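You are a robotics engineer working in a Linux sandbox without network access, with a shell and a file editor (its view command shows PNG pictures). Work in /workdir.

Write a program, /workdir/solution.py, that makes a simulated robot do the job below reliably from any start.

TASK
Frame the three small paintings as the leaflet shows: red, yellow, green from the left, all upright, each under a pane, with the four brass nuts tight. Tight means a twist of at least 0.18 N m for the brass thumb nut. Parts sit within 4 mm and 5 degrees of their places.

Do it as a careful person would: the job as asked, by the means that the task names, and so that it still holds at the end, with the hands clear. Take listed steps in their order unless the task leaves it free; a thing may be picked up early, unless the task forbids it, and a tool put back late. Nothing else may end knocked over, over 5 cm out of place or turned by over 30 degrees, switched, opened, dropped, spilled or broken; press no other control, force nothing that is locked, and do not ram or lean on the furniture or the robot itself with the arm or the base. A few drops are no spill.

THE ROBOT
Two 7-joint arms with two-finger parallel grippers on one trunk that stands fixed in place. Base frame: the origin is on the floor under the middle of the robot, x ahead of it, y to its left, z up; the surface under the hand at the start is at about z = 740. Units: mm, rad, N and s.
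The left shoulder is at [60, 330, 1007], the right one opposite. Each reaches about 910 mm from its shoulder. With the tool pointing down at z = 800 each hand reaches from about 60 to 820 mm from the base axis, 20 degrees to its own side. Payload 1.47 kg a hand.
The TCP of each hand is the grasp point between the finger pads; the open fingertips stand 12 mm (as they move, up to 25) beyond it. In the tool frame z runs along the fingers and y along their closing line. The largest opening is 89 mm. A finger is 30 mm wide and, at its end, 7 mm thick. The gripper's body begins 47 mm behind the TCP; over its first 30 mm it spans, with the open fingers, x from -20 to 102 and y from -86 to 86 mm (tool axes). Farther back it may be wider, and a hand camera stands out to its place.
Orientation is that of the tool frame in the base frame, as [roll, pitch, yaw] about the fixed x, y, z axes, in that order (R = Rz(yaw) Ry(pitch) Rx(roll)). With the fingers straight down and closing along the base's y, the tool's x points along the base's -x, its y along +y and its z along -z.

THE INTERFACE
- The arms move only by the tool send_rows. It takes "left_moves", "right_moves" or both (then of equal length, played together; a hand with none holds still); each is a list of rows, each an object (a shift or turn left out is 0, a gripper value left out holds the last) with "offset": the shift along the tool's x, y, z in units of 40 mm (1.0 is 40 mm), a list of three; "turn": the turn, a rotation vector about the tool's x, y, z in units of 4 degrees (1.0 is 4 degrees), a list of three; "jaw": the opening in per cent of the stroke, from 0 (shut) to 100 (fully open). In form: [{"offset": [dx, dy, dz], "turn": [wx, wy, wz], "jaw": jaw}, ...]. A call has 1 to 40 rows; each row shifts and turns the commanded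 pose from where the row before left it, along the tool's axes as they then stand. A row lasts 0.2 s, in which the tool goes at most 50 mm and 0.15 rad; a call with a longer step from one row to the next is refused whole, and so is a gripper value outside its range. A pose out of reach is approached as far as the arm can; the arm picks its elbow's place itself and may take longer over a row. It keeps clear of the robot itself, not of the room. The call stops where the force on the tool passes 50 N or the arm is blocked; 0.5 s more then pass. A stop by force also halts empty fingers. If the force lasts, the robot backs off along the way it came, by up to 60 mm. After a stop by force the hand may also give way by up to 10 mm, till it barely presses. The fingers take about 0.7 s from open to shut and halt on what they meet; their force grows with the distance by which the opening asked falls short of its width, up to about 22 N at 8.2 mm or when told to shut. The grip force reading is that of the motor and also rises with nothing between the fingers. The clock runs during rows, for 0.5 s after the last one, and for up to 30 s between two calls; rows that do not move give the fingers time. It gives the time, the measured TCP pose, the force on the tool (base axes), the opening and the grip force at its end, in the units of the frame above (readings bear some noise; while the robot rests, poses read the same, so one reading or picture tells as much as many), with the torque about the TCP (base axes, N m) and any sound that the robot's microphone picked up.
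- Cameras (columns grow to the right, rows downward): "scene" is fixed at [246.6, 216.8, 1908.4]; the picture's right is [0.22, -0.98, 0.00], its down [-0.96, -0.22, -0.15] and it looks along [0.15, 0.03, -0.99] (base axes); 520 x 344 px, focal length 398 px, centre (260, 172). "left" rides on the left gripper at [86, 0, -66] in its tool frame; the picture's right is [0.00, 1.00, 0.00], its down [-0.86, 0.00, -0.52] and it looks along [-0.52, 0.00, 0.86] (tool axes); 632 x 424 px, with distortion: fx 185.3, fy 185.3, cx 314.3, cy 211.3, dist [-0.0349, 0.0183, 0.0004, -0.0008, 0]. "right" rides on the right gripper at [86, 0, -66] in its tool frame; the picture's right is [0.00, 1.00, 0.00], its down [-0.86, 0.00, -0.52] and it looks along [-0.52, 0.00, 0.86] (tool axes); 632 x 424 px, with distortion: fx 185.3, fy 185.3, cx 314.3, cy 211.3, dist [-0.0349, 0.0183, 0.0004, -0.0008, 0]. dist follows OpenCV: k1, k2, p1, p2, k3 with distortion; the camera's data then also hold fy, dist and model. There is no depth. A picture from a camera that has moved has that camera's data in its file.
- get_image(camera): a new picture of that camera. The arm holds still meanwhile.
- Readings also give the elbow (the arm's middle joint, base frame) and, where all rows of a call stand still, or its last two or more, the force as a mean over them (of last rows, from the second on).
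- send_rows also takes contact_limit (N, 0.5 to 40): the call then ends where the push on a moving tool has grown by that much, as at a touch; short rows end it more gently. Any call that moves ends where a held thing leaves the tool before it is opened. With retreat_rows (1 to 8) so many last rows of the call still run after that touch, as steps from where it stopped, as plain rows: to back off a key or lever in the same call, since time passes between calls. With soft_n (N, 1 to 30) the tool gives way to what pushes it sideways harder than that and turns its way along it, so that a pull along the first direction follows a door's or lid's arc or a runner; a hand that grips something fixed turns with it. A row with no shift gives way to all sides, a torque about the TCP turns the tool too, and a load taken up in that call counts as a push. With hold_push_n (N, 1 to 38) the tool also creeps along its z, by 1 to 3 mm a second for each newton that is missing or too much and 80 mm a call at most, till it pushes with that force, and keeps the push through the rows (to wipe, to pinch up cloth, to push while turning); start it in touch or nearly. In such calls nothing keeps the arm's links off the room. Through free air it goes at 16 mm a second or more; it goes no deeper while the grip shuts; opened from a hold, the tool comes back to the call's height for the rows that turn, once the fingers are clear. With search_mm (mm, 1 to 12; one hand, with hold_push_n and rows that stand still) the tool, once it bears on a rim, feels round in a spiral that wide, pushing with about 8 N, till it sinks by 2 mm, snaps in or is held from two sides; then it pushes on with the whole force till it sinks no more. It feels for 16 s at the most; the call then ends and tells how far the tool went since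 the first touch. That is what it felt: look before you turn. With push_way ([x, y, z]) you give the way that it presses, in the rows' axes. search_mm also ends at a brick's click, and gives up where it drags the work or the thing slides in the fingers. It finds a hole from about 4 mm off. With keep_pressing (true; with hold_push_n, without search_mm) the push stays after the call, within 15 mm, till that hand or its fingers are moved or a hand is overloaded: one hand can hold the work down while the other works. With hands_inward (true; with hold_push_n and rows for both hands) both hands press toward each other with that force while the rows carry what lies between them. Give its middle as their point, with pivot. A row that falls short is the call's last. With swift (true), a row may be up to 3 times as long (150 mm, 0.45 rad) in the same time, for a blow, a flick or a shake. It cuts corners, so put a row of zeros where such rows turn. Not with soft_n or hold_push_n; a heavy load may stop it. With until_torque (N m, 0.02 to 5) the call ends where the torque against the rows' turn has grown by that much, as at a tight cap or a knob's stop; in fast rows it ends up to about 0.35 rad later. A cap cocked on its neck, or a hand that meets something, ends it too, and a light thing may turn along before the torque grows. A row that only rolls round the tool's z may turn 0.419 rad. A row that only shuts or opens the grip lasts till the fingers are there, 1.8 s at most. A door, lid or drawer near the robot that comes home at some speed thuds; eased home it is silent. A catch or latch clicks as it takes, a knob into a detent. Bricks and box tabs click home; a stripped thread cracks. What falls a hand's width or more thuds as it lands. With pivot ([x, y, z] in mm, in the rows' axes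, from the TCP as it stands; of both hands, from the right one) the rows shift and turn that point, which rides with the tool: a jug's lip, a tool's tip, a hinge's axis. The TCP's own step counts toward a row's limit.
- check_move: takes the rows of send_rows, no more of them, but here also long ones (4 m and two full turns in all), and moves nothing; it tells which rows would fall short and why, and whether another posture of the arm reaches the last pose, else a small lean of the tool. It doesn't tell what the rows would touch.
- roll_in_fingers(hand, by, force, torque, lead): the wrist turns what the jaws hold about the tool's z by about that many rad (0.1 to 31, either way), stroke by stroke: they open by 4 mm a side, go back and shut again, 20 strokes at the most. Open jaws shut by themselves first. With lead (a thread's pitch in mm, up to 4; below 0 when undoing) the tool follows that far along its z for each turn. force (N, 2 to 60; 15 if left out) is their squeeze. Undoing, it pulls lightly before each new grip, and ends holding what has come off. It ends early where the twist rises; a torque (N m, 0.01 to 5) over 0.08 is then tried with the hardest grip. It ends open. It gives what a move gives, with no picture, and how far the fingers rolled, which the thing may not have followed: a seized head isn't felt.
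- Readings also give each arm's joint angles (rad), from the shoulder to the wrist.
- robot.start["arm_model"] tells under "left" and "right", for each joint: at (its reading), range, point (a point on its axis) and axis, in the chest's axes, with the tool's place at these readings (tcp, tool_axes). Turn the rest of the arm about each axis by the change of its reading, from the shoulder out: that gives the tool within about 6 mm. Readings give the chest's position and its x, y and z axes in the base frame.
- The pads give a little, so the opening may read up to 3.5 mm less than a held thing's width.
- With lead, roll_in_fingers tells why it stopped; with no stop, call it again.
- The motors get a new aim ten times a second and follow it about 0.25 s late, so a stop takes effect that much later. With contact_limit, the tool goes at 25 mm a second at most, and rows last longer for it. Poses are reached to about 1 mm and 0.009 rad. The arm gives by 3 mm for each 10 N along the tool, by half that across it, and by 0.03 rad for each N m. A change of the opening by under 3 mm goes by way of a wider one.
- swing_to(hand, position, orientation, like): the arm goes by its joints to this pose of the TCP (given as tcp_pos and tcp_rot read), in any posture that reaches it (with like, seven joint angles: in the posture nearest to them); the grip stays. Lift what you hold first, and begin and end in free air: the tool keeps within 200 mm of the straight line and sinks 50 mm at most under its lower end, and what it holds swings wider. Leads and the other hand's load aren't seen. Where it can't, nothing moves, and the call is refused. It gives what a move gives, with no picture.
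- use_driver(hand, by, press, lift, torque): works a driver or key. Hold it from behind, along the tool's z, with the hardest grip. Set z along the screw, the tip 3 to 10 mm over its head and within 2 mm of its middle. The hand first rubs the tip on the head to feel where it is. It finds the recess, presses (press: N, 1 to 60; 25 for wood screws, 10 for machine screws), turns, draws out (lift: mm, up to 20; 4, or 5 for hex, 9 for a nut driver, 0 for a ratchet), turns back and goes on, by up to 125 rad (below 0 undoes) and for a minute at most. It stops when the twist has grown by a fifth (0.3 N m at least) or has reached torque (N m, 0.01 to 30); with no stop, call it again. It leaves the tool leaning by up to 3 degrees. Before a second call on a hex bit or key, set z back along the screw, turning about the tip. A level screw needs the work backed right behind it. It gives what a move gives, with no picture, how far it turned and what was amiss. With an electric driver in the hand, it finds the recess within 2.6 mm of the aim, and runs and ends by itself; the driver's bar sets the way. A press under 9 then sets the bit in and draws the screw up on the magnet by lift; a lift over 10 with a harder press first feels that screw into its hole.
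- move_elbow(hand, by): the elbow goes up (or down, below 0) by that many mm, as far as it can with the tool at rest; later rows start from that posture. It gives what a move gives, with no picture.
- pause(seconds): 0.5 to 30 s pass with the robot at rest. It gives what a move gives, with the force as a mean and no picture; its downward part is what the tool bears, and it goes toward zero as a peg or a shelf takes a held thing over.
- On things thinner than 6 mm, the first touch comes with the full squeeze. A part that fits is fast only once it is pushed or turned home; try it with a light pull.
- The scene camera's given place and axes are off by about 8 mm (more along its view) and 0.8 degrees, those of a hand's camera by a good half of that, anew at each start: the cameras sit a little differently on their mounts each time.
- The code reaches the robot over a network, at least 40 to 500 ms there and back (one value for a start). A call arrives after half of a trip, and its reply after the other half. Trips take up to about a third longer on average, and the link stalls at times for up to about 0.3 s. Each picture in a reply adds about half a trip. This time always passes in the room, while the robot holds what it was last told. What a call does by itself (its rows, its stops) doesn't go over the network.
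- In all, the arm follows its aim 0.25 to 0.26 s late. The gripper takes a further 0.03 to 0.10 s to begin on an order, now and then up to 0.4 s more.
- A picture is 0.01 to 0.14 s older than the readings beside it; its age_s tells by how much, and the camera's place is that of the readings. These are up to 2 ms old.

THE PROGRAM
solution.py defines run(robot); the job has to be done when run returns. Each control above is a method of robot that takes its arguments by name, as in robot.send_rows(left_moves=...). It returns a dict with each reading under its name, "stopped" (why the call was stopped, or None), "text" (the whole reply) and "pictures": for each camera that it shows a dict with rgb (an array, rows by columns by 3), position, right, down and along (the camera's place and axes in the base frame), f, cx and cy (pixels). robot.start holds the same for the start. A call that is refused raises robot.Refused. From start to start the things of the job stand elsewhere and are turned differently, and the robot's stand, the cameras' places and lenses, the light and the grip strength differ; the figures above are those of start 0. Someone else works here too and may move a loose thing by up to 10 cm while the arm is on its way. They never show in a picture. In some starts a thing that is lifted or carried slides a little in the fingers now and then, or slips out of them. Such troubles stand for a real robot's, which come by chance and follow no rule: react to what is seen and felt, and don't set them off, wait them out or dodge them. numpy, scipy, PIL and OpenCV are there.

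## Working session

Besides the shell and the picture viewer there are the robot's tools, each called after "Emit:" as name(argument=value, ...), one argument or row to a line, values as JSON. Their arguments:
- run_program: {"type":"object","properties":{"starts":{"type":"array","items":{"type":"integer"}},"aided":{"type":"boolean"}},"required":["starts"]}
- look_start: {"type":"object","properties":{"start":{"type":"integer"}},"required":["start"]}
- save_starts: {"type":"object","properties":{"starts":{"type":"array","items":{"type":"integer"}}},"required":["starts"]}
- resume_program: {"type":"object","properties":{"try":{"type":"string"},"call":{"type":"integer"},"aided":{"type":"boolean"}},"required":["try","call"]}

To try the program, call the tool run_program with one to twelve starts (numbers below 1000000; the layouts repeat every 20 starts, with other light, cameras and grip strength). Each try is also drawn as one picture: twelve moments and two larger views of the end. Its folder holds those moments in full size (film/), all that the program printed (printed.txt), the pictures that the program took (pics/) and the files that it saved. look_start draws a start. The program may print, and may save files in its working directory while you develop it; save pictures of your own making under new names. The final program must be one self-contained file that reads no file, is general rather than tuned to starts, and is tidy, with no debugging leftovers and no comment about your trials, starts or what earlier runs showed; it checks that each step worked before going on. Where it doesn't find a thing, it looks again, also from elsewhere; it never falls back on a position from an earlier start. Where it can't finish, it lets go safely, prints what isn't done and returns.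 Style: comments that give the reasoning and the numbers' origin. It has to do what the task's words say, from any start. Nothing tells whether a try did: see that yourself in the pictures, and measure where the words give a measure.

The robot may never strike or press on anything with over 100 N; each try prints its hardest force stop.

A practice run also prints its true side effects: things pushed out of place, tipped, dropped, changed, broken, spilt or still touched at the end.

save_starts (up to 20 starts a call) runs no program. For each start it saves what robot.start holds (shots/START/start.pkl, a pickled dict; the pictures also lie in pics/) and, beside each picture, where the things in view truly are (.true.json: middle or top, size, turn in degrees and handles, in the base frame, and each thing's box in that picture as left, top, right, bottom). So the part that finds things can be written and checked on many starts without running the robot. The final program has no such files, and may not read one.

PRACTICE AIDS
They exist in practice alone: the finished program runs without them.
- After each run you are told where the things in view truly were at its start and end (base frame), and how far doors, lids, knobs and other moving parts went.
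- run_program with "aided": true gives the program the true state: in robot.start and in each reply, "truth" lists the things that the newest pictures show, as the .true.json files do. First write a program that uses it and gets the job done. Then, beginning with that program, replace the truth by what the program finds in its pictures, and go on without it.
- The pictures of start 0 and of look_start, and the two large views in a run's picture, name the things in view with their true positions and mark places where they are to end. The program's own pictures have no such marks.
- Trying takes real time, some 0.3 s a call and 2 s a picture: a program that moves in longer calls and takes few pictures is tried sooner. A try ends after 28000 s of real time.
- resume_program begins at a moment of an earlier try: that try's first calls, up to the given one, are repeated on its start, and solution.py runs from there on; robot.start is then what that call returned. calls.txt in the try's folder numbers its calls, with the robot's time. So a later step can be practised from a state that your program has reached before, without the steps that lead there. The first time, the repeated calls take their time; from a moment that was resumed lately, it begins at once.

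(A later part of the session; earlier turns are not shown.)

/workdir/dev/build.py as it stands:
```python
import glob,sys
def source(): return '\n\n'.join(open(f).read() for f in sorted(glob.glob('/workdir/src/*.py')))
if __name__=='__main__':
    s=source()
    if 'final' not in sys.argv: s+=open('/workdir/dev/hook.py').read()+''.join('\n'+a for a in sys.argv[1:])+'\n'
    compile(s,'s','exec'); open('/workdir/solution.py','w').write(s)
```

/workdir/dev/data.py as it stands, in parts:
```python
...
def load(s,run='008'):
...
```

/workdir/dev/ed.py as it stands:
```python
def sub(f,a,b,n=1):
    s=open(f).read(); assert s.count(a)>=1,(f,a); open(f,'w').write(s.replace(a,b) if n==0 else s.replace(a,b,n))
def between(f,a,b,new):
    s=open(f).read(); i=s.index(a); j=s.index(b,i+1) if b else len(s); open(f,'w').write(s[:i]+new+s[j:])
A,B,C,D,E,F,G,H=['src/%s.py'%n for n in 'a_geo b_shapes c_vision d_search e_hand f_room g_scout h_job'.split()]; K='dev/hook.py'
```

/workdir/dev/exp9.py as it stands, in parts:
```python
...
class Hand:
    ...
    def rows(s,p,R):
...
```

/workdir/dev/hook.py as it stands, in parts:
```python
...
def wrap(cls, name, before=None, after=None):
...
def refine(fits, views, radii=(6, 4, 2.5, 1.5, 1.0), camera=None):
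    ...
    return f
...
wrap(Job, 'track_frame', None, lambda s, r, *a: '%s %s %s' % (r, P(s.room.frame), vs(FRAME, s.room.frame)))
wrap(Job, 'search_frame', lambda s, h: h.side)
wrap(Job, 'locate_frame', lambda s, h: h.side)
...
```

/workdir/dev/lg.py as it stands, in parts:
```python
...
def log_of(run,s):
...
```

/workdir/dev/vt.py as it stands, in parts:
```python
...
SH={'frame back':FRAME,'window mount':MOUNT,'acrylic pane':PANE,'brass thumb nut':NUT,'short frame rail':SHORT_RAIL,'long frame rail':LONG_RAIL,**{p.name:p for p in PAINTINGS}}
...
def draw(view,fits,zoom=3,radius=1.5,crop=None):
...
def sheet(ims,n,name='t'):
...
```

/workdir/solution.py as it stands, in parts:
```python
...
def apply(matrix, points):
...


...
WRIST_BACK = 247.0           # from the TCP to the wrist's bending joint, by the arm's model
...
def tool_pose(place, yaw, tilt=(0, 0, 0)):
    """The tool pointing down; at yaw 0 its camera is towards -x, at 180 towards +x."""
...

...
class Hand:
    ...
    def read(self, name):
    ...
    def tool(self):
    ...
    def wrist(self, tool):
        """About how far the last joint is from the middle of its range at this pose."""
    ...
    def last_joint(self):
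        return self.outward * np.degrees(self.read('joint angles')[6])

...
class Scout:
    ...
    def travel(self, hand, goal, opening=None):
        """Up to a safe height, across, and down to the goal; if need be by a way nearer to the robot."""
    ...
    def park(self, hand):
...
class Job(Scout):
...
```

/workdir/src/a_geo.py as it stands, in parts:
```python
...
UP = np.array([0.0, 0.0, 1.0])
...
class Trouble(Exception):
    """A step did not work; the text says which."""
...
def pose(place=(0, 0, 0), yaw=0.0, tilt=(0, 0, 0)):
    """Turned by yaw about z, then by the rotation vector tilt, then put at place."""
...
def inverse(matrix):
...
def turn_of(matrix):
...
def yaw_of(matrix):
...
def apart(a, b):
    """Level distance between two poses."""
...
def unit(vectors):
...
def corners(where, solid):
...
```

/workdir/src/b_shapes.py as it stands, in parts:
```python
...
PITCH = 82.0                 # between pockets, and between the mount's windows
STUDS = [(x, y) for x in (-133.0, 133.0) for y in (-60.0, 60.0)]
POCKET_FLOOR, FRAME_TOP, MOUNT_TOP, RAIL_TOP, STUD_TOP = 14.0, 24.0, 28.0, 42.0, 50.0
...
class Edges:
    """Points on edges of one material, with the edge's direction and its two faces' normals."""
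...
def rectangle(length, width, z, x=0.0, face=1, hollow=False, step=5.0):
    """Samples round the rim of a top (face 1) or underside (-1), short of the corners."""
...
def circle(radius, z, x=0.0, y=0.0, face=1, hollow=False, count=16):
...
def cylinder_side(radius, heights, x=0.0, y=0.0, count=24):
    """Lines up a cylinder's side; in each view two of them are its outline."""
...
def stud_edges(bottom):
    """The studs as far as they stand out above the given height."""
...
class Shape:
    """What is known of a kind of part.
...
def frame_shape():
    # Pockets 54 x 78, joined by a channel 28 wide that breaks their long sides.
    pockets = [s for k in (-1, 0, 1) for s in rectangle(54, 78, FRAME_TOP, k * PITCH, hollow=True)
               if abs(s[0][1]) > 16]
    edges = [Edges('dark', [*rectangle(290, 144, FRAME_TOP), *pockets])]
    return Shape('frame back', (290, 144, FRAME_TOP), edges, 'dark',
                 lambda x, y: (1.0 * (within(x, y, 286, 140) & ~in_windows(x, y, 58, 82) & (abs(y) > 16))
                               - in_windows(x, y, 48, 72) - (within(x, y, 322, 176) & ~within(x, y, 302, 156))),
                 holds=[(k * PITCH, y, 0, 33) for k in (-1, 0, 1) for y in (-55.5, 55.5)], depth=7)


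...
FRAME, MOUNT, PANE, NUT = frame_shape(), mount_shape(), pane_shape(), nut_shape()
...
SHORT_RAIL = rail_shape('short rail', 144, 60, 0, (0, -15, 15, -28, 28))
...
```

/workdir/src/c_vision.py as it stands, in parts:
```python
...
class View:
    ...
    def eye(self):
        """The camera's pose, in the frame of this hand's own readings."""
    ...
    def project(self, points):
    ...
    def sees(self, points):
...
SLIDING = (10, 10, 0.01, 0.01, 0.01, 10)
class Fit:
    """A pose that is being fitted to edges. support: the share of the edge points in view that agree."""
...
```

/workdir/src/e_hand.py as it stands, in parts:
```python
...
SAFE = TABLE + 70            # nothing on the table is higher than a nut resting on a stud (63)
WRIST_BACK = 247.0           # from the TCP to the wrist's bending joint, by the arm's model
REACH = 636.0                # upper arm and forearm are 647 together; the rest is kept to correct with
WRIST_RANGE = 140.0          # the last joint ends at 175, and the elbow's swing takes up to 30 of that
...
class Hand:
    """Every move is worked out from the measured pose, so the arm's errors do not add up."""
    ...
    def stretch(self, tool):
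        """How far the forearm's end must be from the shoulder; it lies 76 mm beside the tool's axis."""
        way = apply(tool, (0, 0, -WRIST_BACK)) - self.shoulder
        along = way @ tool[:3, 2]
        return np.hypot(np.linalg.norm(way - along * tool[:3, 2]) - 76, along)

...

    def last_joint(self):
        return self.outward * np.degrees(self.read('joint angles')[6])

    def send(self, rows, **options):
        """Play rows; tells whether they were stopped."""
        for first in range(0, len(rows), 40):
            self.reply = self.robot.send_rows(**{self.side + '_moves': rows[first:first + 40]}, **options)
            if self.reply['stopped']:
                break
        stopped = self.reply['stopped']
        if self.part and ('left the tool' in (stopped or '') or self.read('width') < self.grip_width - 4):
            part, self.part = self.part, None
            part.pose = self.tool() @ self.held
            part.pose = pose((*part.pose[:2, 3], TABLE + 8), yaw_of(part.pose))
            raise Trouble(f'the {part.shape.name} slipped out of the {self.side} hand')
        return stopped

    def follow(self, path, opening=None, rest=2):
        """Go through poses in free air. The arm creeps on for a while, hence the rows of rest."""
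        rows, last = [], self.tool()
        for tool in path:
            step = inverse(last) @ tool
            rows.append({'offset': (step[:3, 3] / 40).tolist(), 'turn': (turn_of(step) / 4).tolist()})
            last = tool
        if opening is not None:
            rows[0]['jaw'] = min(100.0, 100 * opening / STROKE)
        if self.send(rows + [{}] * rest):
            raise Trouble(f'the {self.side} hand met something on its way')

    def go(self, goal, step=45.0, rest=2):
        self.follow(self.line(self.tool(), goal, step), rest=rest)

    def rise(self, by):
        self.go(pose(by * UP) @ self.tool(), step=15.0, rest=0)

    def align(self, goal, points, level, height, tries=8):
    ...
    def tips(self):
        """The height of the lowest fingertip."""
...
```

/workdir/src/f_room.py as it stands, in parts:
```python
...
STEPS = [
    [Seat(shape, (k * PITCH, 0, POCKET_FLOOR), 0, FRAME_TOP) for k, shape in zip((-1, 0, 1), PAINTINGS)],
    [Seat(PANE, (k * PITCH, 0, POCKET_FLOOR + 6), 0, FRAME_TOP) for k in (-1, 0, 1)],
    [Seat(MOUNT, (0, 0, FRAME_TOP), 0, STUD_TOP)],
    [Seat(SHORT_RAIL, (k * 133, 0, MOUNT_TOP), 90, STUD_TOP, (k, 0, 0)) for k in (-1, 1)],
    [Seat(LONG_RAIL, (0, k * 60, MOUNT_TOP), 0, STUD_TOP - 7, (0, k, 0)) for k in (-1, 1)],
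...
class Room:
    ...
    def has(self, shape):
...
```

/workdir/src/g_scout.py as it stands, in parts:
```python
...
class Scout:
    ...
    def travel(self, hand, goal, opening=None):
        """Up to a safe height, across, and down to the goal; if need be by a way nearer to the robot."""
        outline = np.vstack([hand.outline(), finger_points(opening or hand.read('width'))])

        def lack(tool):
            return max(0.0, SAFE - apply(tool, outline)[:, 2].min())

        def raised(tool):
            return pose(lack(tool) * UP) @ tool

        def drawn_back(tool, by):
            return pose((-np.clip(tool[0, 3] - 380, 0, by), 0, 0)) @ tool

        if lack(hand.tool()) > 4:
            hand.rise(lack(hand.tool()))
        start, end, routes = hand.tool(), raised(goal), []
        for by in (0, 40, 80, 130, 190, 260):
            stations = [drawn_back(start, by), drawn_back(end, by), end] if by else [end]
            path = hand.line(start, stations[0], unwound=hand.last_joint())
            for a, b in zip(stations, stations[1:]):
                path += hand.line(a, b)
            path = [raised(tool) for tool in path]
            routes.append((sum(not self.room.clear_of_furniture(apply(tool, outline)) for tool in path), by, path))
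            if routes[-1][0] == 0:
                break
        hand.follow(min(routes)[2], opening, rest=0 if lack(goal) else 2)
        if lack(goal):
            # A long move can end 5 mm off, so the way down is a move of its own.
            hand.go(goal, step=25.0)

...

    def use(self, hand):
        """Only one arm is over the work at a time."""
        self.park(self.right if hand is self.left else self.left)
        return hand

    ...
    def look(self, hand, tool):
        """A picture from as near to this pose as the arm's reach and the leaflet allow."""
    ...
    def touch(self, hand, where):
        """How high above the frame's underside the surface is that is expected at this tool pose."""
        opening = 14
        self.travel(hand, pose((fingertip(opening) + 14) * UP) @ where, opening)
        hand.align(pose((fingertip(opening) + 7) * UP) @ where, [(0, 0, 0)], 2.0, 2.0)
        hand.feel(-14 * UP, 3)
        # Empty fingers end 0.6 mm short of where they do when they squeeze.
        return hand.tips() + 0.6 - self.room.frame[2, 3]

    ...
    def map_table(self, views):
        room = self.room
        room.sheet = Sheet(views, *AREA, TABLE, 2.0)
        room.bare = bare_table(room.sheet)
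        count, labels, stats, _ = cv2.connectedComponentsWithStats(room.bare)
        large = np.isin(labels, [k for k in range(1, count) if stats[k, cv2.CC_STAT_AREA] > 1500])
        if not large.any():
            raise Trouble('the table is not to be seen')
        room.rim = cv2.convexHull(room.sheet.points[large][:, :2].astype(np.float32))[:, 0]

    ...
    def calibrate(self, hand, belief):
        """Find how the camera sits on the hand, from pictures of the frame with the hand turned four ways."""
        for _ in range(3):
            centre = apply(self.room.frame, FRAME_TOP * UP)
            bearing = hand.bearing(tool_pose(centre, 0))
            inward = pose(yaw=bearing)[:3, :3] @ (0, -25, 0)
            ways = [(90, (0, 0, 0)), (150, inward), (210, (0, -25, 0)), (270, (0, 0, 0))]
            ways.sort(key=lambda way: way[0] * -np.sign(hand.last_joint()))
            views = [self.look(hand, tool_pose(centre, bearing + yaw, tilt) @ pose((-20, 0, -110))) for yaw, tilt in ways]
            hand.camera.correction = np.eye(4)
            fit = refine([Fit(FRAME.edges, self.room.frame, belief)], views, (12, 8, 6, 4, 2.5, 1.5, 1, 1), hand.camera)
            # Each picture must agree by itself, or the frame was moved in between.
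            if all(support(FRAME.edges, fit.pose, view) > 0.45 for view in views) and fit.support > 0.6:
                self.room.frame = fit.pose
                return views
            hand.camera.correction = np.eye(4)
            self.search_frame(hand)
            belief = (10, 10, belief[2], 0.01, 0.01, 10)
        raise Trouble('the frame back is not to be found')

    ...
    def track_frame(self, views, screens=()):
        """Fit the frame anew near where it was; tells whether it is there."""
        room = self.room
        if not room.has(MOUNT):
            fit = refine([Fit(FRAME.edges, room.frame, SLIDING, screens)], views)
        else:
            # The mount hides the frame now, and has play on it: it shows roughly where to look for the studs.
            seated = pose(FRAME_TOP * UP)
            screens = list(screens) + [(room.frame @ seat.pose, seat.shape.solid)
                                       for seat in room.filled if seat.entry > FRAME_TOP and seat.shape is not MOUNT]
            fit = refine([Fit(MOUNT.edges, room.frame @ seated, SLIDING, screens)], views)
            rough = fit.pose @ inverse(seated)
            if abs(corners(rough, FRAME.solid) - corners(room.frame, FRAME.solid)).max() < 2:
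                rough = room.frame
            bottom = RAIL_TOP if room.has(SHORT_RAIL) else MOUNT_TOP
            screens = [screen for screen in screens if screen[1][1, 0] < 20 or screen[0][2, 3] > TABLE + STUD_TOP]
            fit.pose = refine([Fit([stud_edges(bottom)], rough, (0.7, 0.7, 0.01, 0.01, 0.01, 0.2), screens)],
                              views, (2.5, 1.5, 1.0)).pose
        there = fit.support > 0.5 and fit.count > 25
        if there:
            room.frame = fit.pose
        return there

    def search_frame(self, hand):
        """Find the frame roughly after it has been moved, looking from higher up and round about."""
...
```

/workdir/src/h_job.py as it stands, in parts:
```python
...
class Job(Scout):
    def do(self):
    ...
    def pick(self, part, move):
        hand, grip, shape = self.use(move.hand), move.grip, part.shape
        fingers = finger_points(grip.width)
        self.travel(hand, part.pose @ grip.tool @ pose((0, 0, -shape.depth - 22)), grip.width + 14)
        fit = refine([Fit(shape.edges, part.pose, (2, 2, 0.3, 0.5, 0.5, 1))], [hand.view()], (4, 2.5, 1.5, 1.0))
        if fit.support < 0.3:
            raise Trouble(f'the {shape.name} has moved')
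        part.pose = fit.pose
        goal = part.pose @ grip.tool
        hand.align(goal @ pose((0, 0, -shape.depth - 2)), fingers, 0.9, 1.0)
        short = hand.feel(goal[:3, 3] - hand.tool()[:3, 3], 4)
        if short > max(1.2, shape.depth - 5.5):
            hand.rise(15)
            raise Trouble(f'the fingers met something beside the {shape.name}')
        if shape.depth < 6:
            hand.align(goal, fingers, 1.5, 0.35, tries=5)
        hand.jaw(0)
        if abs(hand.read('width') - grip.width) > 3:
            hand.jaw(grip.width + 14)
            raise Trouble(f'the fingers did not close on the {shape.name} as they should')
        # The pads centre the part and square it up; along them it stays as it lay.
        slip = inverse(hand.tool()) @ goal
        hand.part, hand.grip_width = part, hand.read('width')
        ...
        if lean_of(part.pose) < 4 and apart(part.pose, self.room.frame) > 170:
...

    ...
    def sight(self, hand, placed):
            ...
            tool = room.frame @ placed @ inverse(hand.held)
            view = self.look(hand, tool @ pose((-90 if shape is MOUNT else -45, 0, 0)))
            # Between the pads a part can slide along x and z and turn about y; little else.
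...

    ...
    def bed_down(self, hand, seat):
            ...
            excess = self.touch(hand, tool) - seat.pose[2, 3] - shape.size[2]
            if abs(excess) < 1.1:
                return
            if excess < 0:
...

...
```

View /workdir/view/t.png

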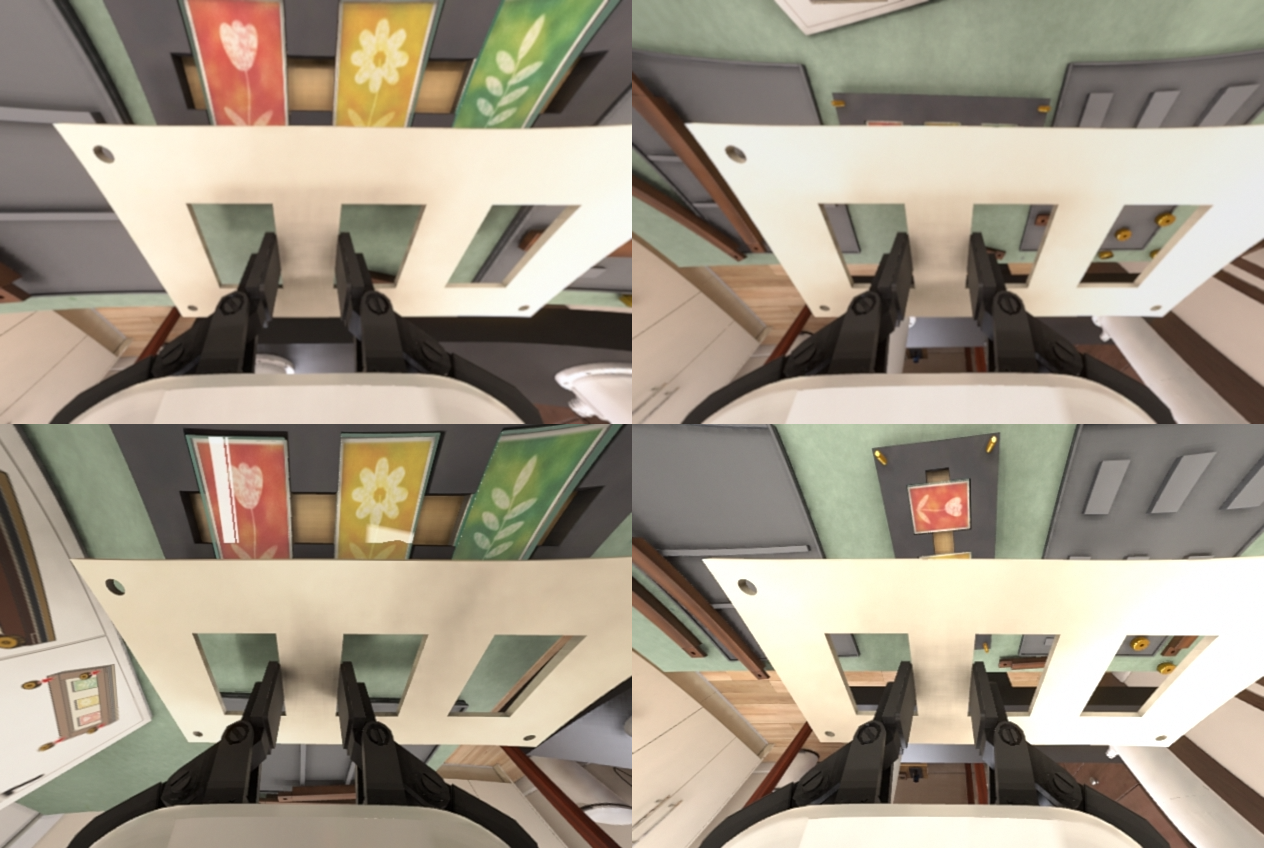

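```bash
cd /workdir && cat > dev/exp15.py <<'EOF'
def plain(hand, tool):
    x, y, h = apply(tool, (0, 0, -WRIST_BACK)) - hand.shoulder
    r = np.hypot(x, y) - 76; d = min(np.hypot(r, h), 648); a, b = 297.7, 351.2
    up = np.arctan2(r, h) - np.arccos((a*a + d*d - b*b) / (2*a*d))
    j2 = up - np.arctan2(52.5, 293)
    inner = np.arccos((a*a + b*b - d*d) / (2*a*b))
    j4 = np.pi - (inner - np.arctan2(52.5, 293) - np.arctan2(77.5, 342.5))
    return [float(v) for v in (-hand.outward * np.arctan2(y, x), j2, 0, j4, 0, np.pi - j4 - j2, hand.outward * np.radians(hand.wrist(tool)))]
def run(robot):
    job = Job(robot)
    def show(h, what, t0): print(h.side[0], what, '%.1fs' % (h.reply['clock'] - t0), np.round(h.read('joint angles'), 2), 'plain', np.round(plain(h, h.tool()), 2), np.round(h.read('tcp_pos')), h.reply['stopped'] or '')
    def swing(h, tool):
        t0 = h.reply['clock']
        try: h.reply = robot.swing_to(hand=h.side, position=tool[:3, 3].tolist(), orientation=Rotation.from_matrix(tool[:3, :3]).as_euler('xyz').tolist(), like=plain(h, tool))
        except robot.Refused as e: print('refused', e)
        show(h, 'swing', t0)
    def go(h, *p):
        t0 = h.reply['clock']; job.travel(h, tool_pose(p[:3], p[3])); show(h, 'go', t0)
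    def elbow(h):
        t0 = h.reply['clock']; h.reply = robot.move_elbow(hand=h.side, by=200.0); show(h, 'elbow', t0)
    L, R = job.hands
    job.park(L); show(L, 'park', 0)
    go(R, 420, -300, 1000, 270)
    swing(R, R.tool()); print(R.reply['text'][:200].replace('\n', '|'))
    for p in [(480, -330, 1005, 270), (480, 20, 1005, 270), (540, 150, 900, 180), (500, -250, 880, 180), (330, -560, 980, 180), (400, -200, 880, 180), (540, 150, 880, 180), (350, -250, 880, 120), (540, 150, 880, 240)]:
        go(R, *p)
    elbow(R)
    go(R, 350, -250, 880, 120); elbow(R)
    go(R, 540, 150, 880, 240); elbow(R)
    swing(R, tool_pose((350, -250, 900), 120)); swing(R, tool_pose((540, 150, 900), 240)); swing(R, tool_pose((330, -560, 980), 180))
    swing(L, L.tool())
    for p in [(540, 150, 880, 180), (400, 450, 880, 90), (500, -150, 880, 180), (330, 560, 980, 180), (540, 150, 880, 180)]:
        go(L, *p)
EOF
python dev/build.py final && cat dev/exp15.py >> solution.py && sed -i '1a np_ = __import__("numpy"); np_.set_printoptions(suppress=True, linewidth=200)' solution.py
```

```text
(no output)
```

Emit:
run_program(
  starts=[18],
  aided=true,
)

```text
start 18: the program ran to its end; ended at 79 s after 26 calls; force stops 0; side effects: none; picture: runs/015_start18/film.png
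truly, at the start (base frame, mm): frame back middle [571.0, 127.0, 765.0], turned -91.0 degrees; red painting middle [535.0, -175.0, 757.0], turned -90.0 degrees; acrylic pane middle [640.0, -88.0, 756.0], turned -90.0 degrees; yellow painting middle [535.0, -262.0, 757.0], turned -90.0 degrees; acrylic pane middle [640.0, -175.0, 756.0], turned -90.0 degrees; green painting middle [535.0, -88.0, 757.0], turned -90.0 degrees; acrylic pane middle [640.0, -262.0, 756.0], turned -90.0 degrees; window mount middle [527.0, 393.0, 756.0], turned -1.0 degrees; short frame rail middle [400.0, -331.0, 755.0], turned -92.0 degrees; long frame rail middle [491.0, 619.0, 747.0], turned -179.0 degrees; short frame rail middle [397.0, 156.0, 747.0], turned -39.0 degrees; long frame rail middle [531.0, 552.0, 761.0], turned -1.0 degrees; brass thumb nut middle [457.0, -230.0, 753.0], turned 90.0 degrees; brass thumb nut middle [458.0, -295.0, 753.0], turned 37.0 degrees; brass thumb nut middle [405.0, -230.0, 753.0], turned 90.0 degrees; brass thumb nut middle [345.0, -361.0, 747.0], turned 114.0 degrees
truly, at the end (base frame, mm): frame back middle [571.0, 127.0, 765.0], turned -91.0 degrees; red painting middle [535.0, -175.0, 757.0], turned -90.0 degrees; acrylic pane middle [640.0, -88.0, 756.0], turned -90.0 degrees; yellow painting middle [535.0, -262.0, 757.0], turned -90.0 degrees; acrylic pane middle [640.0, -175.0, 756.0], turned -90.0 degrees; green painting middle [535.0, -88.0, 757.0], turned -90.0 degrees; acrylic pane middle [640.0, -262.0, 756.0], turned -90.0 degrees; window mount middle [527.0, 393.0, 756.0], turned -1.0 degrees; short frame rail middle [400.0, -331.0, 755.0], turned -92.0 degrees; long frame rail middle [491.0, 619.0, 747.0], turned -179.0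 degrees; short frame rail middle [397.0, 156.0, 747.0], turned -39.0 degrees; long frame rail middle [531.0, 552.0, 761.0], turned -1.0 degrees; brass thumb nut middle [457.0, -230.0, 753.0], turned 90.0 degrees; brass thumb nut middle [458.0, -295.0, 753.0], turned 37.0 degrees; brass thumb nut middle [405.0, -230.0, 753.0], turned 90.0 degrees; brass thumb nut middle [345.0, -361.0, 747.0], turned 114.0 degrees
4 0.   1.   0.   1.3  0.79] [540. 151. 900.] 
r go 3.0s [ 0.28  0.04 -0.1   2.27  0.    0.83  0.18] plain [0.18 0.04 0.   2.27 0.   0.83 0.18] [ 497. -251.  878.] 
r go 3.0s [-0.06 -0.46 -0.55  2.37 -0.26  1.19 -0.47] plain [-0.7  -0.39  0.    2.37  0.    1.15 -0.7 ] [ 334. -561.  984.] 
r go 3.0s [ 0.29 -0.23  0.09  2.56  0.03  0.82  0.35] plain [ 0.38 -0.23  0.    2.56  0.    0.82  0.37] [ 397. -196.  880.] 
r go 3.0s [ 0.66  0.86  0.22  1.05 -0.17  1.25  0.86] plain [0.78 0.84 0.   1.05 0.   1.25 0.78] [544. 146. 880.] 
r go 3.1s [ 0.31 -0.48 -0.04  2.76 -0.02  0.86  1.34] plain [ 0.28 -0.48  0.    2.76  0.    0.86  1.32] [ 346. -248.  879.] 
r go 4.1s [ 0.65  0.86  0.25  1.04 -0.2   1.26 -0.18] plain [ 0.78  0.85  0.    1.04  0.    1.25 -0.26] [543. 148. 882.] 
r elbow 1.1s [ 0.65  0.86  0.25  1.04 -0.2   1.26 -0.17] plain [ 0.78  0.85  0.    1.04  0.    1.25 -0.26] [543. 148. 881.] 
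r go 4.2s [ 0.31 -0.47 -0.04  2.75 -0.02  0.86  1.33] plain [ 0.27 -0.47  0.    2.75  0.    0.86  1.31] [ 349. -250.  880.] 
r elbow 1.1s [ 0.31 -0.47 -0.04  2.75 -0.02  0.86  1.33] plain [ 0.27 -0.47  0.    2.75  0.    0.86  1.31] [ 349. -250.  880.] 
r go 4.4s [ 0.65  0.88  0.24  1.02 -0.2   1.26 -0.18] plain [ 0.78  0.86  0.    1.03  0.    1.25 -0.26] [545. 150. 877.] 
r elbow 1.1s [ 0.65  0.88  0.24  1.02 -0.2   1.26 -0.17] plain [ 0.78  0.86  0.    1.03  0.    1.25 -0.26] [545. 150. 877.] 
r swing 2.8s [ 0.23 -0.51  0.04  2.72  0.02  0.93  1.3 ] plain [ 0.27 -0.51  0.    2.72  0.    0.93  1.32] [ 350. -250.  900.] 
r swing 3.1s [ 0.78  0.83  0.02  1.02 -0.02  1.29 -0.25] plain [ 0.79  0.83  0.    1.02  0.    1.29 -0.26] [540. 150. 900.] 
r swing 2.5s [-0.68 -0.4  -0.03  2.4  -0.01  1.14 -0.7 ] plain [-0.71 -0.4   0.    2.4   0.    1.15 -0.71] [ 329. -560.  980.] 
l swing 54.3s [-0.68 -0.4  -0.03  2.4  -0.01  1.14 -0.7 ] plain [-0.71 -0.4   0.    2.4   0.    1.15 -0.71] [329. 560. 980.] 
l go 3.3s [-0.23  0.29  0.62  2.01 -0.21  0.91  0.5 ] plain [0.35 0.24 0.   2.01 0.   0.89 0.35] [540. 154. 877.] 
l go 3.6s [-0.53 -0.26  0.2   2.56  0.07  0.83 -1.96] plain [-0.33 -0.25  0.    2.56  0.    0.83 -1.9 ] [399. 448. 883.] 
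l go 4.0s [ 0.46  0.81  0.58  1.24 -0.44  1.23  1.05] plain [0.83 0.73 0.   1.25 0.   1.16 0.83] [ 503. -151.  880.] 
l go 4.5s [-0.54 -0.39 -0.15  2.39 -0.05  1.14 -0.65] plain [-0.7  -0.38  0.    2.39  0.    1.13 -0.7 ] [334. 561. 977.] 
l go 3.4s [-0.11  0.26  0.5   2.02 -0.15  0.9   0.47] plain [0.36 0.23 0.   2.02 0.   0.89 0.36] [536. 150. 878.]
```

```bash
cd /workdir && cat > dev/u5.py <<'EOF'
exec(open('dev/lg.py').read())
from scipy.optimize import least_squares
exec(open('dev/exp15.py').read().split('def run')[0])
st=pickle.load(open('shots/0/start.pkl','rb')); m=st['arm_model']['right']
def fk(q):
    T=np.eye(4)
    for a,p,d in zip(m['axis'],m['point'],np.array(q)-m['at']):
        R=pose(tilt=np.degrees(d)*unit(np.array(a))); T=T@pose(p)@R@pose(-np.array(p))
    E=pose(m['tcp']); E[:3,:3]=np.array(m['tool_axes']).T
    return pose((0,0,1007))@T@E
class R: start=st
h=Hand(R,'right')
for r in (200,300,400,500,600,700):
  out=[]
  for j3 in (0.4,0.7,1.0,1.5,2.2):
    T=tool_pose((60+r,-330,860),180); q0=np.array(plain(h,T))
    def res(x):
        q=np.r_[x[:2],j3,x[2:]]; e=inverse(T)@fk(q); return np.r_[e[:3,3],turn_of(e)*3]
    x=np.delete(q0,2); x[0]-=j3*.8; s=least_squares(res,x); q=np.r_[s.x[:2],j3,s.x[2:]]
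    if s.cost>1: out.append('-'); continue
    P=[fk(q+(q0-q)*t) for t in np.linspace(0,1,11)]
    pts=np.array([(0,y,20) for y in(-190,190)]+[(x,0,20) for x in (-200,200)])
    out.append('%.0f/%.0f/%.0f'%(max(apart(p,T) for p in P),min(p[2,3] for p in P)-860,min(apply(p,pts)[:,2].min() for p in P)-840))
  print(r,np.round(q0[1],2),out)
EOF
python dev/u5.py
```

```text
200 -0.95 ['1/-0/-0', '3/-0/-0', '12/0/-0', '-', '234/-82/-246']
300 -0.42 ['1/0/-0', '2/0/-0', '5/-0/-0', '-', '107/-116/-210']
400 -0.07 ['0/0/-0', '1/-0/-0', '2/0/-0', '-', '13/-31/-46']
500 0.23 ['1/-2/-4', '3/-9/-13', '11/-25/-38', '76/-104/-167', '22/-0/-0']
600 0.54 ['2/-5/-8', '8/-18/-27', '24/-41/-63', '88/-102/-159', '55/-0/-0']
700 0.99 ['3/-5/-8', '10/-16/-23', '23/-30/-45', '62/-55/-84', '220/0/-0']
```

```bash
cd /workdir && python - <<'EOF'
exec(open('dev/ed.py').read())
sub(E,'''    def send(self, rows, **options):
        """Play rows; tells whether they were stopped."""
        for first in range(0, len(rows), 40):
            self.reply = self.robot.send_rows(**{self.side + '_moves': rows[first:first + 40]}, **options)
            if self.reply['stopped']:
                break
        stopped = self.reply['stopped']
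''','''    def twist(self):
        """How far the upper arm is rolled out of the upright plane through shoulder and hand."""
        return abs(np.degrees(self.read('joint angles')[2]))

    def untwist(self):
        """Swing the elbow back into that plane; left to drift, it runs the first joint into its stop."""
        tool = self.tool()
        x, y, height = apply(tool, (0, 0, -WRIST_BACK)) - self.shoulder
        out = np.hypot(x, y) - WRIST_ASIDE
        (upper, upper_bend), (fore, fore_bend) = UPPER_ARM, FOREARM
        span = min(np.hypot(out, height), upper + fore - 1)
        lift = np.arctan2(out, height) - np.arccos((upper ** 2 + span ** 2 - fore ** 2) / (2 * upper * span)) - upper_bend
        bend = np.arccos((span ** 2 - upper ** 2 - fore ** 2) / (2 * upper * fore)) + upper_bend + fore_bend
        roll = self.outward * np.radians(self.unwound_wrist())
        like = [-self.outward * np.arctan2(y, x), lift, 0, bend, 0, np.pi - lift - bend, roll]
        try:
            self.reply = self.robot.swing_to(
                hand=self.side, position=tool[:3, 3].tolist(), like=[float(angle) for angle in like],
                orientation=Rotation.from_matrix(tool[:3, :3]).as_euler('xyz').tolist())
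        except self.robot.Refused:
            return               # the next journey tries again from another place
        self.check_hold()

    def send(self, rows, **options):
        """Play rows; tells whether they were stopped."""
        for first in range(0, len(rows), 40):
            self.reply = self.robot.send_rows(**{self.side + '_moves': rows[first:first + 40]}, **options)
            if self.reply['stopped']:
                break
        self.check_hold()
        return self.reply['stopped']

    def check_hold(self):
        stopped = self.reply['stopped']
''')
sub(E,"""slipped out of the {self.side} hand')
        return stopped
""","""slipped out of the {self.side} hand')
""")
sub(E,'''    def last_joint(self):
        return self.outward * np.degrees(self.read('joint angles')[6])
''','''    def unwound_wrist(self):
        """wrist() as the arm stands; near half a turn only the joint's reading tells which way round it is."""
        wrist, joint = self.wrist(self.tool()), self.outward * np.degrees(self.read('joint angles')[6])
        return wrist + 360 * np.round((joint - wrist) / 360)
''')
sub(G,"unwound=hand.last_joint()","unwound=hand.unwound_wrist()")
sub(G,"np.sign(hand.last_joint())","np.sign(hand.unwound_wrist())")
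sub(E,'''WRIST_BACK = 247.0           # from the TCP to the wrist's bending joint, by the arm's model
''','''# From the arm's model: the wrist's bending joint lies behind the TCP and beside the tool's axis.
# Upper arm and forearm are cranked: their lengths from joint to joint, and their cranks in rad.
WRIST_BACK, WRIST_ASIDE = 247.0, 76.0
UPPER_ARM, FOREARM = (297.7, 0.177), (351.2, 0.223)
''')
sub(E,"upper arm and forearm are 647 together","the two are 649 together")
sub(E,'''shoulder; it lies 76 mm beside the tool's axis."""''','''shoulder."""''')
sub(E,"- 76, along)","- WRIST_ASIDE, along)")
sub(E,'''hand met something on its way')
''','''hand met something on its way')
        if np.linalg.norm(self.tool()[:3, 3] - last[:3, 3]) > 15:
            raise Trouble(f'the {self.side} hand fell short of where it was sent')
''')
sub(G,'''        if lack(hand.tool()) > 4:
            hand.rise(lack(hand.tool()))
''','''        if hand.twist() > 26 and apart(hand.tool(), goal) > 80:
            # A swing may dip by 50 mm on its way, and the end of a held rail by some more.
            hand.rise(lack(pose(-65 * UP) @ hand.tool()))
            hand.untwist()
        elif lack(hand.tool()) > 4:
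            hand.rise(lack(hand.tool()))
''')
sub(E,'''        self.go(pose(by * UP) @ self.tool(), step=15.0, rest=0)
''','''        if by > 0:
            self.go(pose(by * UP) @ self.tool(), step=15.0, rest=0)
''')
sub(G,'''        # Empty fingers end 0.6 mm short of where they do when they squeeze.
        return hand.tips() + 0.6 -''','''        return hand.tips() -''')
sub(H,"            if abs(excess) < 1.1:\n","            if abs(excess + 0.4) < 1.1:          # a light plate gives by about 0.4 mm under the fingers\n")
sub(H,"        if short > max(1.2, shape.depth - 5.5):","        if hand.reply['stopped'] and short > max(1.2, shape.depth - 5.5):")
between(B,"    # Pockets 54 x 78, joined","    return Shape('frame back'",'''    # Pockets 54 x 78, joined by a channel 28 wide that breaks their long sides.
    pockets = [[s for s in rectangle(54, 78, FRAME_TOP, k * PITCH, hollow=True) if abs(s[0][1]) > 16]
               for k in (-1, 0, 1)]
    edges = [Edges('dark', samples) for samples in (rectangle(290, 144, FRAME_TOP), *pockets)]
''')
sub(G,'''            fit = refine([Fit(FRAME.edges, room.frame, SLIDING, screens)], views)
''','''            # In a filled pocket the plate's edge shows better than the rim, and would be taken for it.
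            outline, *pockets = FRAME.edges
            edges = [outline] + [pocket for pocket, seat in zip(pockets, STEPS[0]) if seat not in room.filled]
            fit = refine([Fit(edges, room.frame, SLIDING, screens)], views)
''')
sub(G,'''        room = self.room
        shape, height = (MOUNT, MOUNT_TOP)''','''        room = self.room
        if hand.part and hand.part.shape.size[0] > 100:      # it would hide too much
            hand = self.use(self.other(hand))
        shape, height = (MOUNT, MOUNT_TOP)''')
sub(G,'''    def use(self, hand):
        """Only one arm is over the work at a time."""
        self.park(self.right if hand is self.left else self.left)
''','''    def other(self, hand):
        return self.right if hand is self.left else self.left

    def use(self, hand):
        """Only one arm is over the work at a time."""
        self.park(self.other(hand))
''')
sub(H,"view = self.look(hand, tool @ pose((-90 if shape is MOUNT else -45, 0, 0)))","view = self.look(self.use(hand), tool @ pose((-45, 0, -40 if shape is MOUNT else 0)))")
sub(K,"wrap(Job, 'search_frame'","wrap(Hand, 'untwist', lambda s: '%s %s' % (s.side, s.read('joint angles')), lambda s, r: s.read('joint angles')[2] if s.twist() > 8 else None)\nwrap(Job, 'search_frame'")
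EOF
cat > dev/u6.py <<'EOF'
exec(open('dev/lg.py').read())
for s in (0,9,4):
    L,cams=log_of('014',s)
    for l in L[1:]:
        if l['stack'][-1]=='sight' and l['held'][0]!='window mount':
            v=l['view']; sh=[x for x in SH.values() if x.name==l['held'][0]][0]; scr=[(v.tool@l['held'][1],sh.solid)]
            F0=L[13]['frame']; o=[]
            for e in ([FRAME.edges[0]],[stud_edges(FRAME_TOP)]):
                f=refine([Fit(e,F0,SLIDING if e[0].material=='dark' else (.7,.7,.01,.01,.01,.2),scr)],[v],(2.5,1.5,1)); d=inverse(F0)@f.pose
                o.append('%s %.2f sup %.2f n %d sp %s'%(d[:2,3],yaw_of(d),f.support,f.count,f.spread[[0,1,5]]))
            print(s,l['n'],l['side'][0],*o)
EOF
python dev/u6.py
```

```text
0 16 l [ 0.37 -0.16] -0.01 sup 0.97 n 111 sp [0.08 0.03 0.03] [-0.07 -0.01] -0.02 sup 0.77 n 64 sp [0.37 0.16 0.02]
0 23 l [ 0.07 -0.05] -0.01 sup 0.94 n 131 sp [0.07 0.03 0.02] [ 0.34 -0.17] -0.04 sup 0.73 n 109 sp [0.09 0.03 0.01]
0 27 l [0.08 0.09] -0.06 sup 0.97 n 113 sp [0.07 0.03 0.02] [0.65 0.1 ] -0.04 sup 0.79 n 73 sp [0.14 0.07 0.02]
0 34 r [-0.03 -0.1 ] -0.02 sup 0.95 n 132 sp [0.07 0.03 0.02] [ 0.08 -0.12] -0.02 sup 0.76 n 106 sp [0.09 0.03 0.01]
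0 41 r [-0.08  0.2 ] -0.02 sup 0.94 n 105 sp [0.08 0.03 0.02] [-1.02  0.51] -0.02 sup 0.79 n 65 sp [0.12 0.06 0.02]
0 48 l [ 0.26 -0.41] -0.02 sup 0.97 n 107 sp [0.07 0.03 0.02] [-0.81  0.08] 0.01 sup 0.78 n 63 sp [0.35 0.15 0.02]
9 16 l [-0.02  0.43] 0.31 sup 0.86 n 95 sp [0.08 0.03 0.02] [ 0.81 -0.52] 0.05 sup 0.65 n 53 sp [0.09 0.06 0.02]
9 20 l [-0.13  0.17] 0.27 sup 0.75 n 103 sp [0.09 0.03 0.02] [-1.13  0.24] 0.17 sup 0.50 n 68 sp [0.11 0.04 0.01]
9 24 l [-0.29 -0.22] 0.27 sup 0.89 n 94 sp [0.08 0.03 0.03] [-1.55 -0.12] -0.02 sup 0.49 n 40 sp [0.12 0.07 0.02]
9 31 r [-0.3  -0.03] -0.03 sup 0.85 n 86 sp [0.08 0.04 0.03] [-0.92 -0.41] -0.00 sup 0.55 n 45 sp [0.3  0.16 0.02]
9 38 r [0.49 0.35] 0.05 sup 0.65 n 54 sp [0.08 0.1  0.05] [0.31 0.32] -0.01 sup 0.62 n 58 sp [0.11 0.05 0.02]
9 48 l [-0.02  0.29] 0.30 sup 0.86 n 96 sp [0.08 0.03 0.02] [ 0.81 -0.68] 0.04 sup 0.69 n 56 sp [0.09 0.06 0.02]
4 16 l [ 0.09 -0.31] -0.14 sup 0.94 n 103 sp [0.08 0.03 0.03] [-0.36 -0.81] -0.08 sup 0.60 n 49 sp [0.12 0.08 0.03]
4 20 l [ 0.26 -0.55] -0.17 sup 0.78 n 74 sp [0.08 0.06 0.05] [ 0.44 -0.53] -0.13 sup 0.79 n 85 sp [0.09 0.06 0.02]
4 27 r [ 0.13 -0.01] 0.07 sup 0.76 n 41 sp [ 0.08 10.    0.12] [-0.99 -0.62] 0.09 sup 0.66 n 79 sp [0.15 0.04 0.03]
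4 28 r [ 0.08 -0.03] 0.00 sup 0.89 n 47 sp [ 0.08 10.    0.12] [-0.73 -0.7 ] 0.04 sup 0.68 n 76 sp [0.2  0.04 0.03]
4 29 r [ 0.02 -4.19] -0.00 sup 0.87 n 47 sp [0.08 9.54 0.13] [ 1.06 -0.77] -0.13 sup 0.78 n 76 sp [0.15 0.04 0.02]
4 33 l [-0.26 -0.18] -0.10 sup 0.91 n 129 sp [0.1  0.03 0.02] [-0.   -0.31] -0.12 sup 0.59 n 82 sp [0.1  0.03 0.01]
4 40 r [-0.4  -0.21] -0.02 sup 0.89 n 63 sp [0.07 0.1  0.06] [ 0.37 -0.53] 0.17 sup 0.71 n 57 sp [0.19 0.1  0.06]
```

```bash
cd /workdir && cat > dev/u7.py <<'EOF'
exec(open('dev/lg.py').read())
ims=[]
for s,ns in ((0,(23,41,48)),(9,(16,20,24)),(4,(16,20,33))):
    L,cams=log_of('014',s)
    for n in ns:
        l=L[n]; v=l['view']; sh=[x for x in SH.values() if x.name==l['held'][0]][0]; scr=[(v.tool@l['held'][1],sh.solid)]
        F0=refine([Fit([FRAME.edges[0]],L[13]['frame'],SLIDING,scr)],[v]).pose
        for x,y in STUDS:
            c=apply(F0,[(x,y,40)])
            if v.sees(c)[0] and np.linalg.norm(c[0]-v.eye()[:3,3])<260:
                f=Fit([stud_edges(FRAME_TOP)],F0,SLIDING,scr); im=draw(v,[f],5,2.0); p=((v.project(c)[0]+.5)*5).astype(int)
                im=cv2.copyMakeBorder(im,100,100,100,100,0); ims.append(im[p[1]:p[1]+200,p[0]:p[0]+200])
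sheet(ims[:24],6)
EOF
python dev/u7.py
```

```text
(no output)
```

View /workdir/view/t.png

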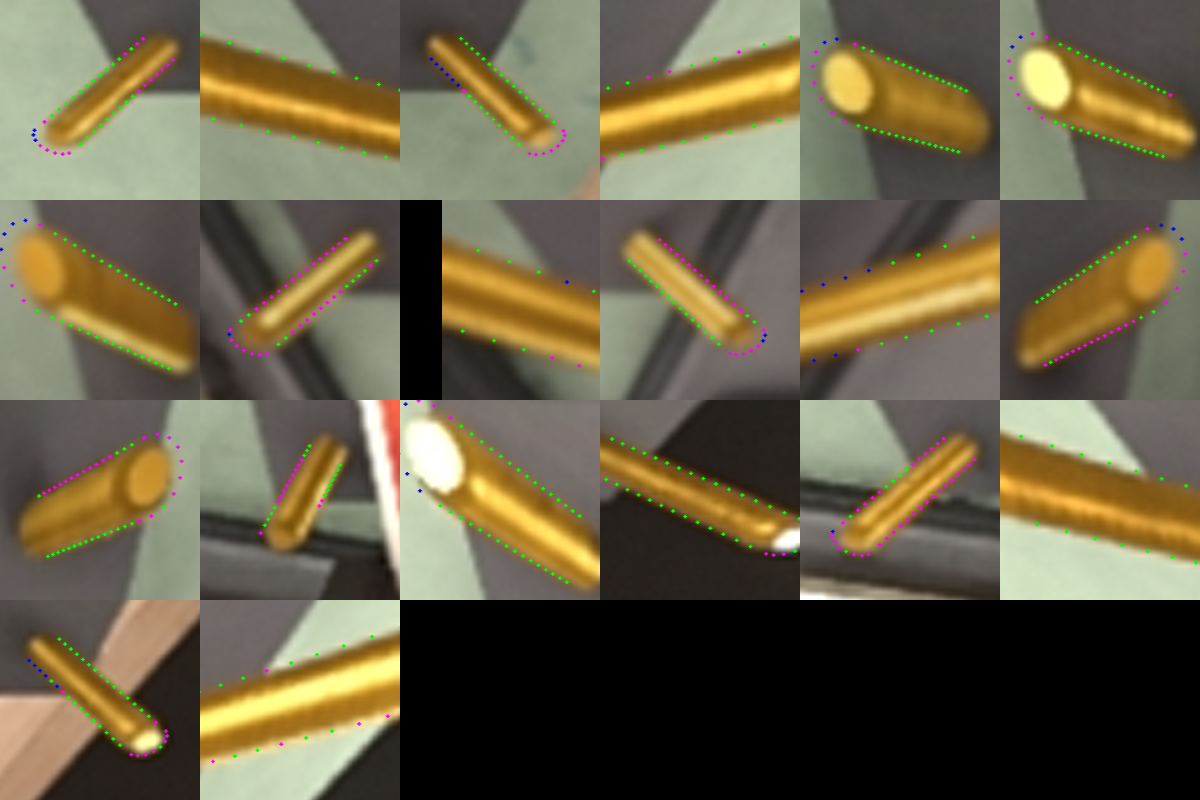

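```bash
cd /workdir && cat > dev/u8.py <<'EOF'
exec(open('dev/lg.py').read())
def se(bottom,top,r):
    heights = np.arange(bottom + 2, 48.1, 1.5)
    return Edges('brass', [s for x, y in STUDS for s in itertools.chain(circle(r, top, x, y), cylinder_side(r, heights, x, y))])
D=[]
for s in (0,9,4):
    L,cams=log_of('014',s)
    for l in L[1:]:
        if l['stack'][-1]=='sight' and l['held'][0]!='window mount' and not(s==4 and l['side']=='right'):
            v=l['view']; sh=[x for x in SH.values() if x.name==l['held'][0]][0]; scr=[(v.tool@l['held'][1],sh.solid)]
            D.append((v,scr,refine([Fit([FRAME.edges[0]],L[13]['frame'],SLIDING,scr)],[v]).pose))
for bottom in (24,42):
  for top,r in ((50,3),(49.4,3),(49,3),(48.6,3),(49.4,2.85),(49,2.85),(49.4,2.7)):
    E=[];S=[]
    for v,scr,F0 in D:
        f=refine([Fit([se(bottom,top,r)],F0,(.7,.7,.01,.01,.01,.2),scr)],[v],(2.5,1.5,1)); d=inverse(F0)@f.pose; E.append([*d[:2,3],yaw_of(d)]); S.append(f.support)
    print(bottom,top,r,np.sqrt(np.mean(np.square(E),0)),np.abs(E).max(0),'%.2f'%np.mean(S))
EOF
python dev/u8.py
```

```text
24 50 3 [0.76 0.32 0.05] [1.18 0.75 0.1 ] 0.70
24 49.4 3 [0.51 0.22 0.05] [0.88 0.62 0.1 ] 0.73
24 49 3 [0.41 0.2  0.05] [0.68 0.59 0.11] 0.75
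24 48.6 3 [0.33 0.17 0.05] [0.49 0.48 0.11] 0.76
24 49.4 2.85 [0.45 0.2  0.06] [0.73 0.47 0.14] 0.75
24 49 2.85 [0.35 0.17 0.06] [0.55 0.41 0.14] 0.77
24 49.4 2.7 [0.41 0.21 0.07] [0.65 0.38 0.17] 0.72
42 50 3 [0.86 0.33 0.1 ] [1.22 0.69 0.24] 0.57
42 49.4 3 [0.58 0.27 0.06] [0.92 0.54 0.13] 0.64
42 49 3 [0.45 0.24 0.08] [0.71 0.51 0.21] 0.72
42 48.6 3 [0.38 0.23 0.07] [0.54 0.44 0.19] 0.71
42 49.4 2.85 [0.48 0.21 0.07] [0.74 0.51 0.11] 0.68
42 49 2.85 [0.38 0.23 0.09] [0.54 0.42 0.25] 0.75
42 49.4 2.7 [0.44 0.18 0.07] [0.64 0.33 0.16] 0.66
```

```bash
cd /workdir && sed -i 's/for top,r in (.*):/for top,r in ((48.6,2.85),(48.2,2.85),(47.8,2.85),(48.2,2.95),(48.6,2.75),(47.4,2.85)):/; s/48.1, 1.5/47.6, 1.5/' dev/u8.py && python dev/u8.py
```

```text
24 48.6 2.85 [0.3  0.14 0.06] [0.5  0.3  0.14] 0.77
24 48.2 2.85 [0.2  0.14 0.06] [0.35 0.27 0.15] 0.77
24 47.8 2.85 [0.18 0.14 0.06] [0.36 0.34 0.15] 0.76
24 48.2 2.95 [0.24 0.14 0.05] [0.34 0.31 0.1 ] 0.75
24 48.6 2.75 [0.27 0.15 0.08] [0.48 0.26 0.17] 0.75
24 47.4 2.85 [0.24 0.17 0.07] [0.4  0.44 0.16] 0.77
42 48.6 2.85 [0.31 0.22 0.08] [0.52 0.4  0.21] 0.74
42 48.2 2.85 [0.17 0.16 0.06] [0.33 0.25 0.11] 0.70
42 47.8 2.85 [0.39 0.13 0.08] [1.41 0.29 0.22] 0.74
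42 48.2 2.95 [0.24 0.18 0.05] [0.37 0.32 0.14] 0.72
42 48.6 2.75 [0.26 0.21 0.07] [0.5  0.4  0.13] 0.71
42 47.4 2.85 [0.38 0.19 0.09] [1.21 0.4  0.23] 0.74
```

```bash
cd /workdir && python - <<'EOF'
exec(open('dev/ed.py').read())
between(B,"def stud_edges(","class Shape:",'''def stud_edges(bottom):
    """The studs as far as they stand out above the given height, up to where their points taper."""
    top = STUD_TOP - 1.8
    return Edges('brass', [s for x, y in STUDS for s in itertools.chain(
        circle(2.9, top, x, y), cylinder_side(2.9, np.arange(top - 0.7, bottom + 1, -1.5), x, y))])


''')
between(G,"    def track_frame(","    def search_frame(",'''    def track_frame(self, views, screens=()):
        """Fit the frame anew near where it was; tells whether it is there."""
        room = self.room
        screens = list(screens) + [(room.frame @ seat.pose, seat.shape.solid)
                                   for seat in room.filled if seat.pose[2, 3] > FRAME_TOP]
        if room.has(MOUNT):
            # The mount hides the frame now, and has play on it: it only shows where to look for the studs.
            edges, lift, bottom = MOUNT.edges, pose(FRAME_TOP * UP), RAIL_TOP if room.has(SHORT_RAIL) else MOUNT_TOP
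        else:
            # In a filled pocket the plate's edge shows better than the rim, and would be taken for it.
            outline, *pockets = FRAME.edges
            edges = [outline] + [pocket for pocket, seat in zip(pockets, STEPS[0]) if seat not in room.filled]
            lift, bottom = np.eye(4), FRAME_TOP
        fit = refine([Fit(edges, room.frame @ lift, SLIDING, screens)], views)
        if fit.support < 0.5 or fit.count < 25:
            return False
        rough = fit.pose @ inverse(lift)
        moved = abs(corners(rough, FRAME.solid) - corners(room.frame, FRAME.solid)).max() > 2.5
        # A fit to edges that all run one way says nothing about a shift along them.
        start = rough if moved and fit.spread[:2].max() < 0.5 else room.frame
        # Rails do not hide the studs that stand out of them; nuts and a held part do.
        screens = [(where, solid) for where, solid in screens
                   if solid[1, 0] < 20 or where[2, 3] > room.frame[2, 3] + STUD_TOP]
        edges = [stud_edges(bottom)] + ([] if room.has(MOUNT) else edges)
        fit = Fit(edges, start, (0.5, 0.5, 0.01, 0.01, 0.01, 0.2), screens)
        room.frame = refine([fit], views, (2.5, 1.5, 1.0)).pose
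        return True

''')
EOF
python dev/build.py
```

```text
(no output)
```

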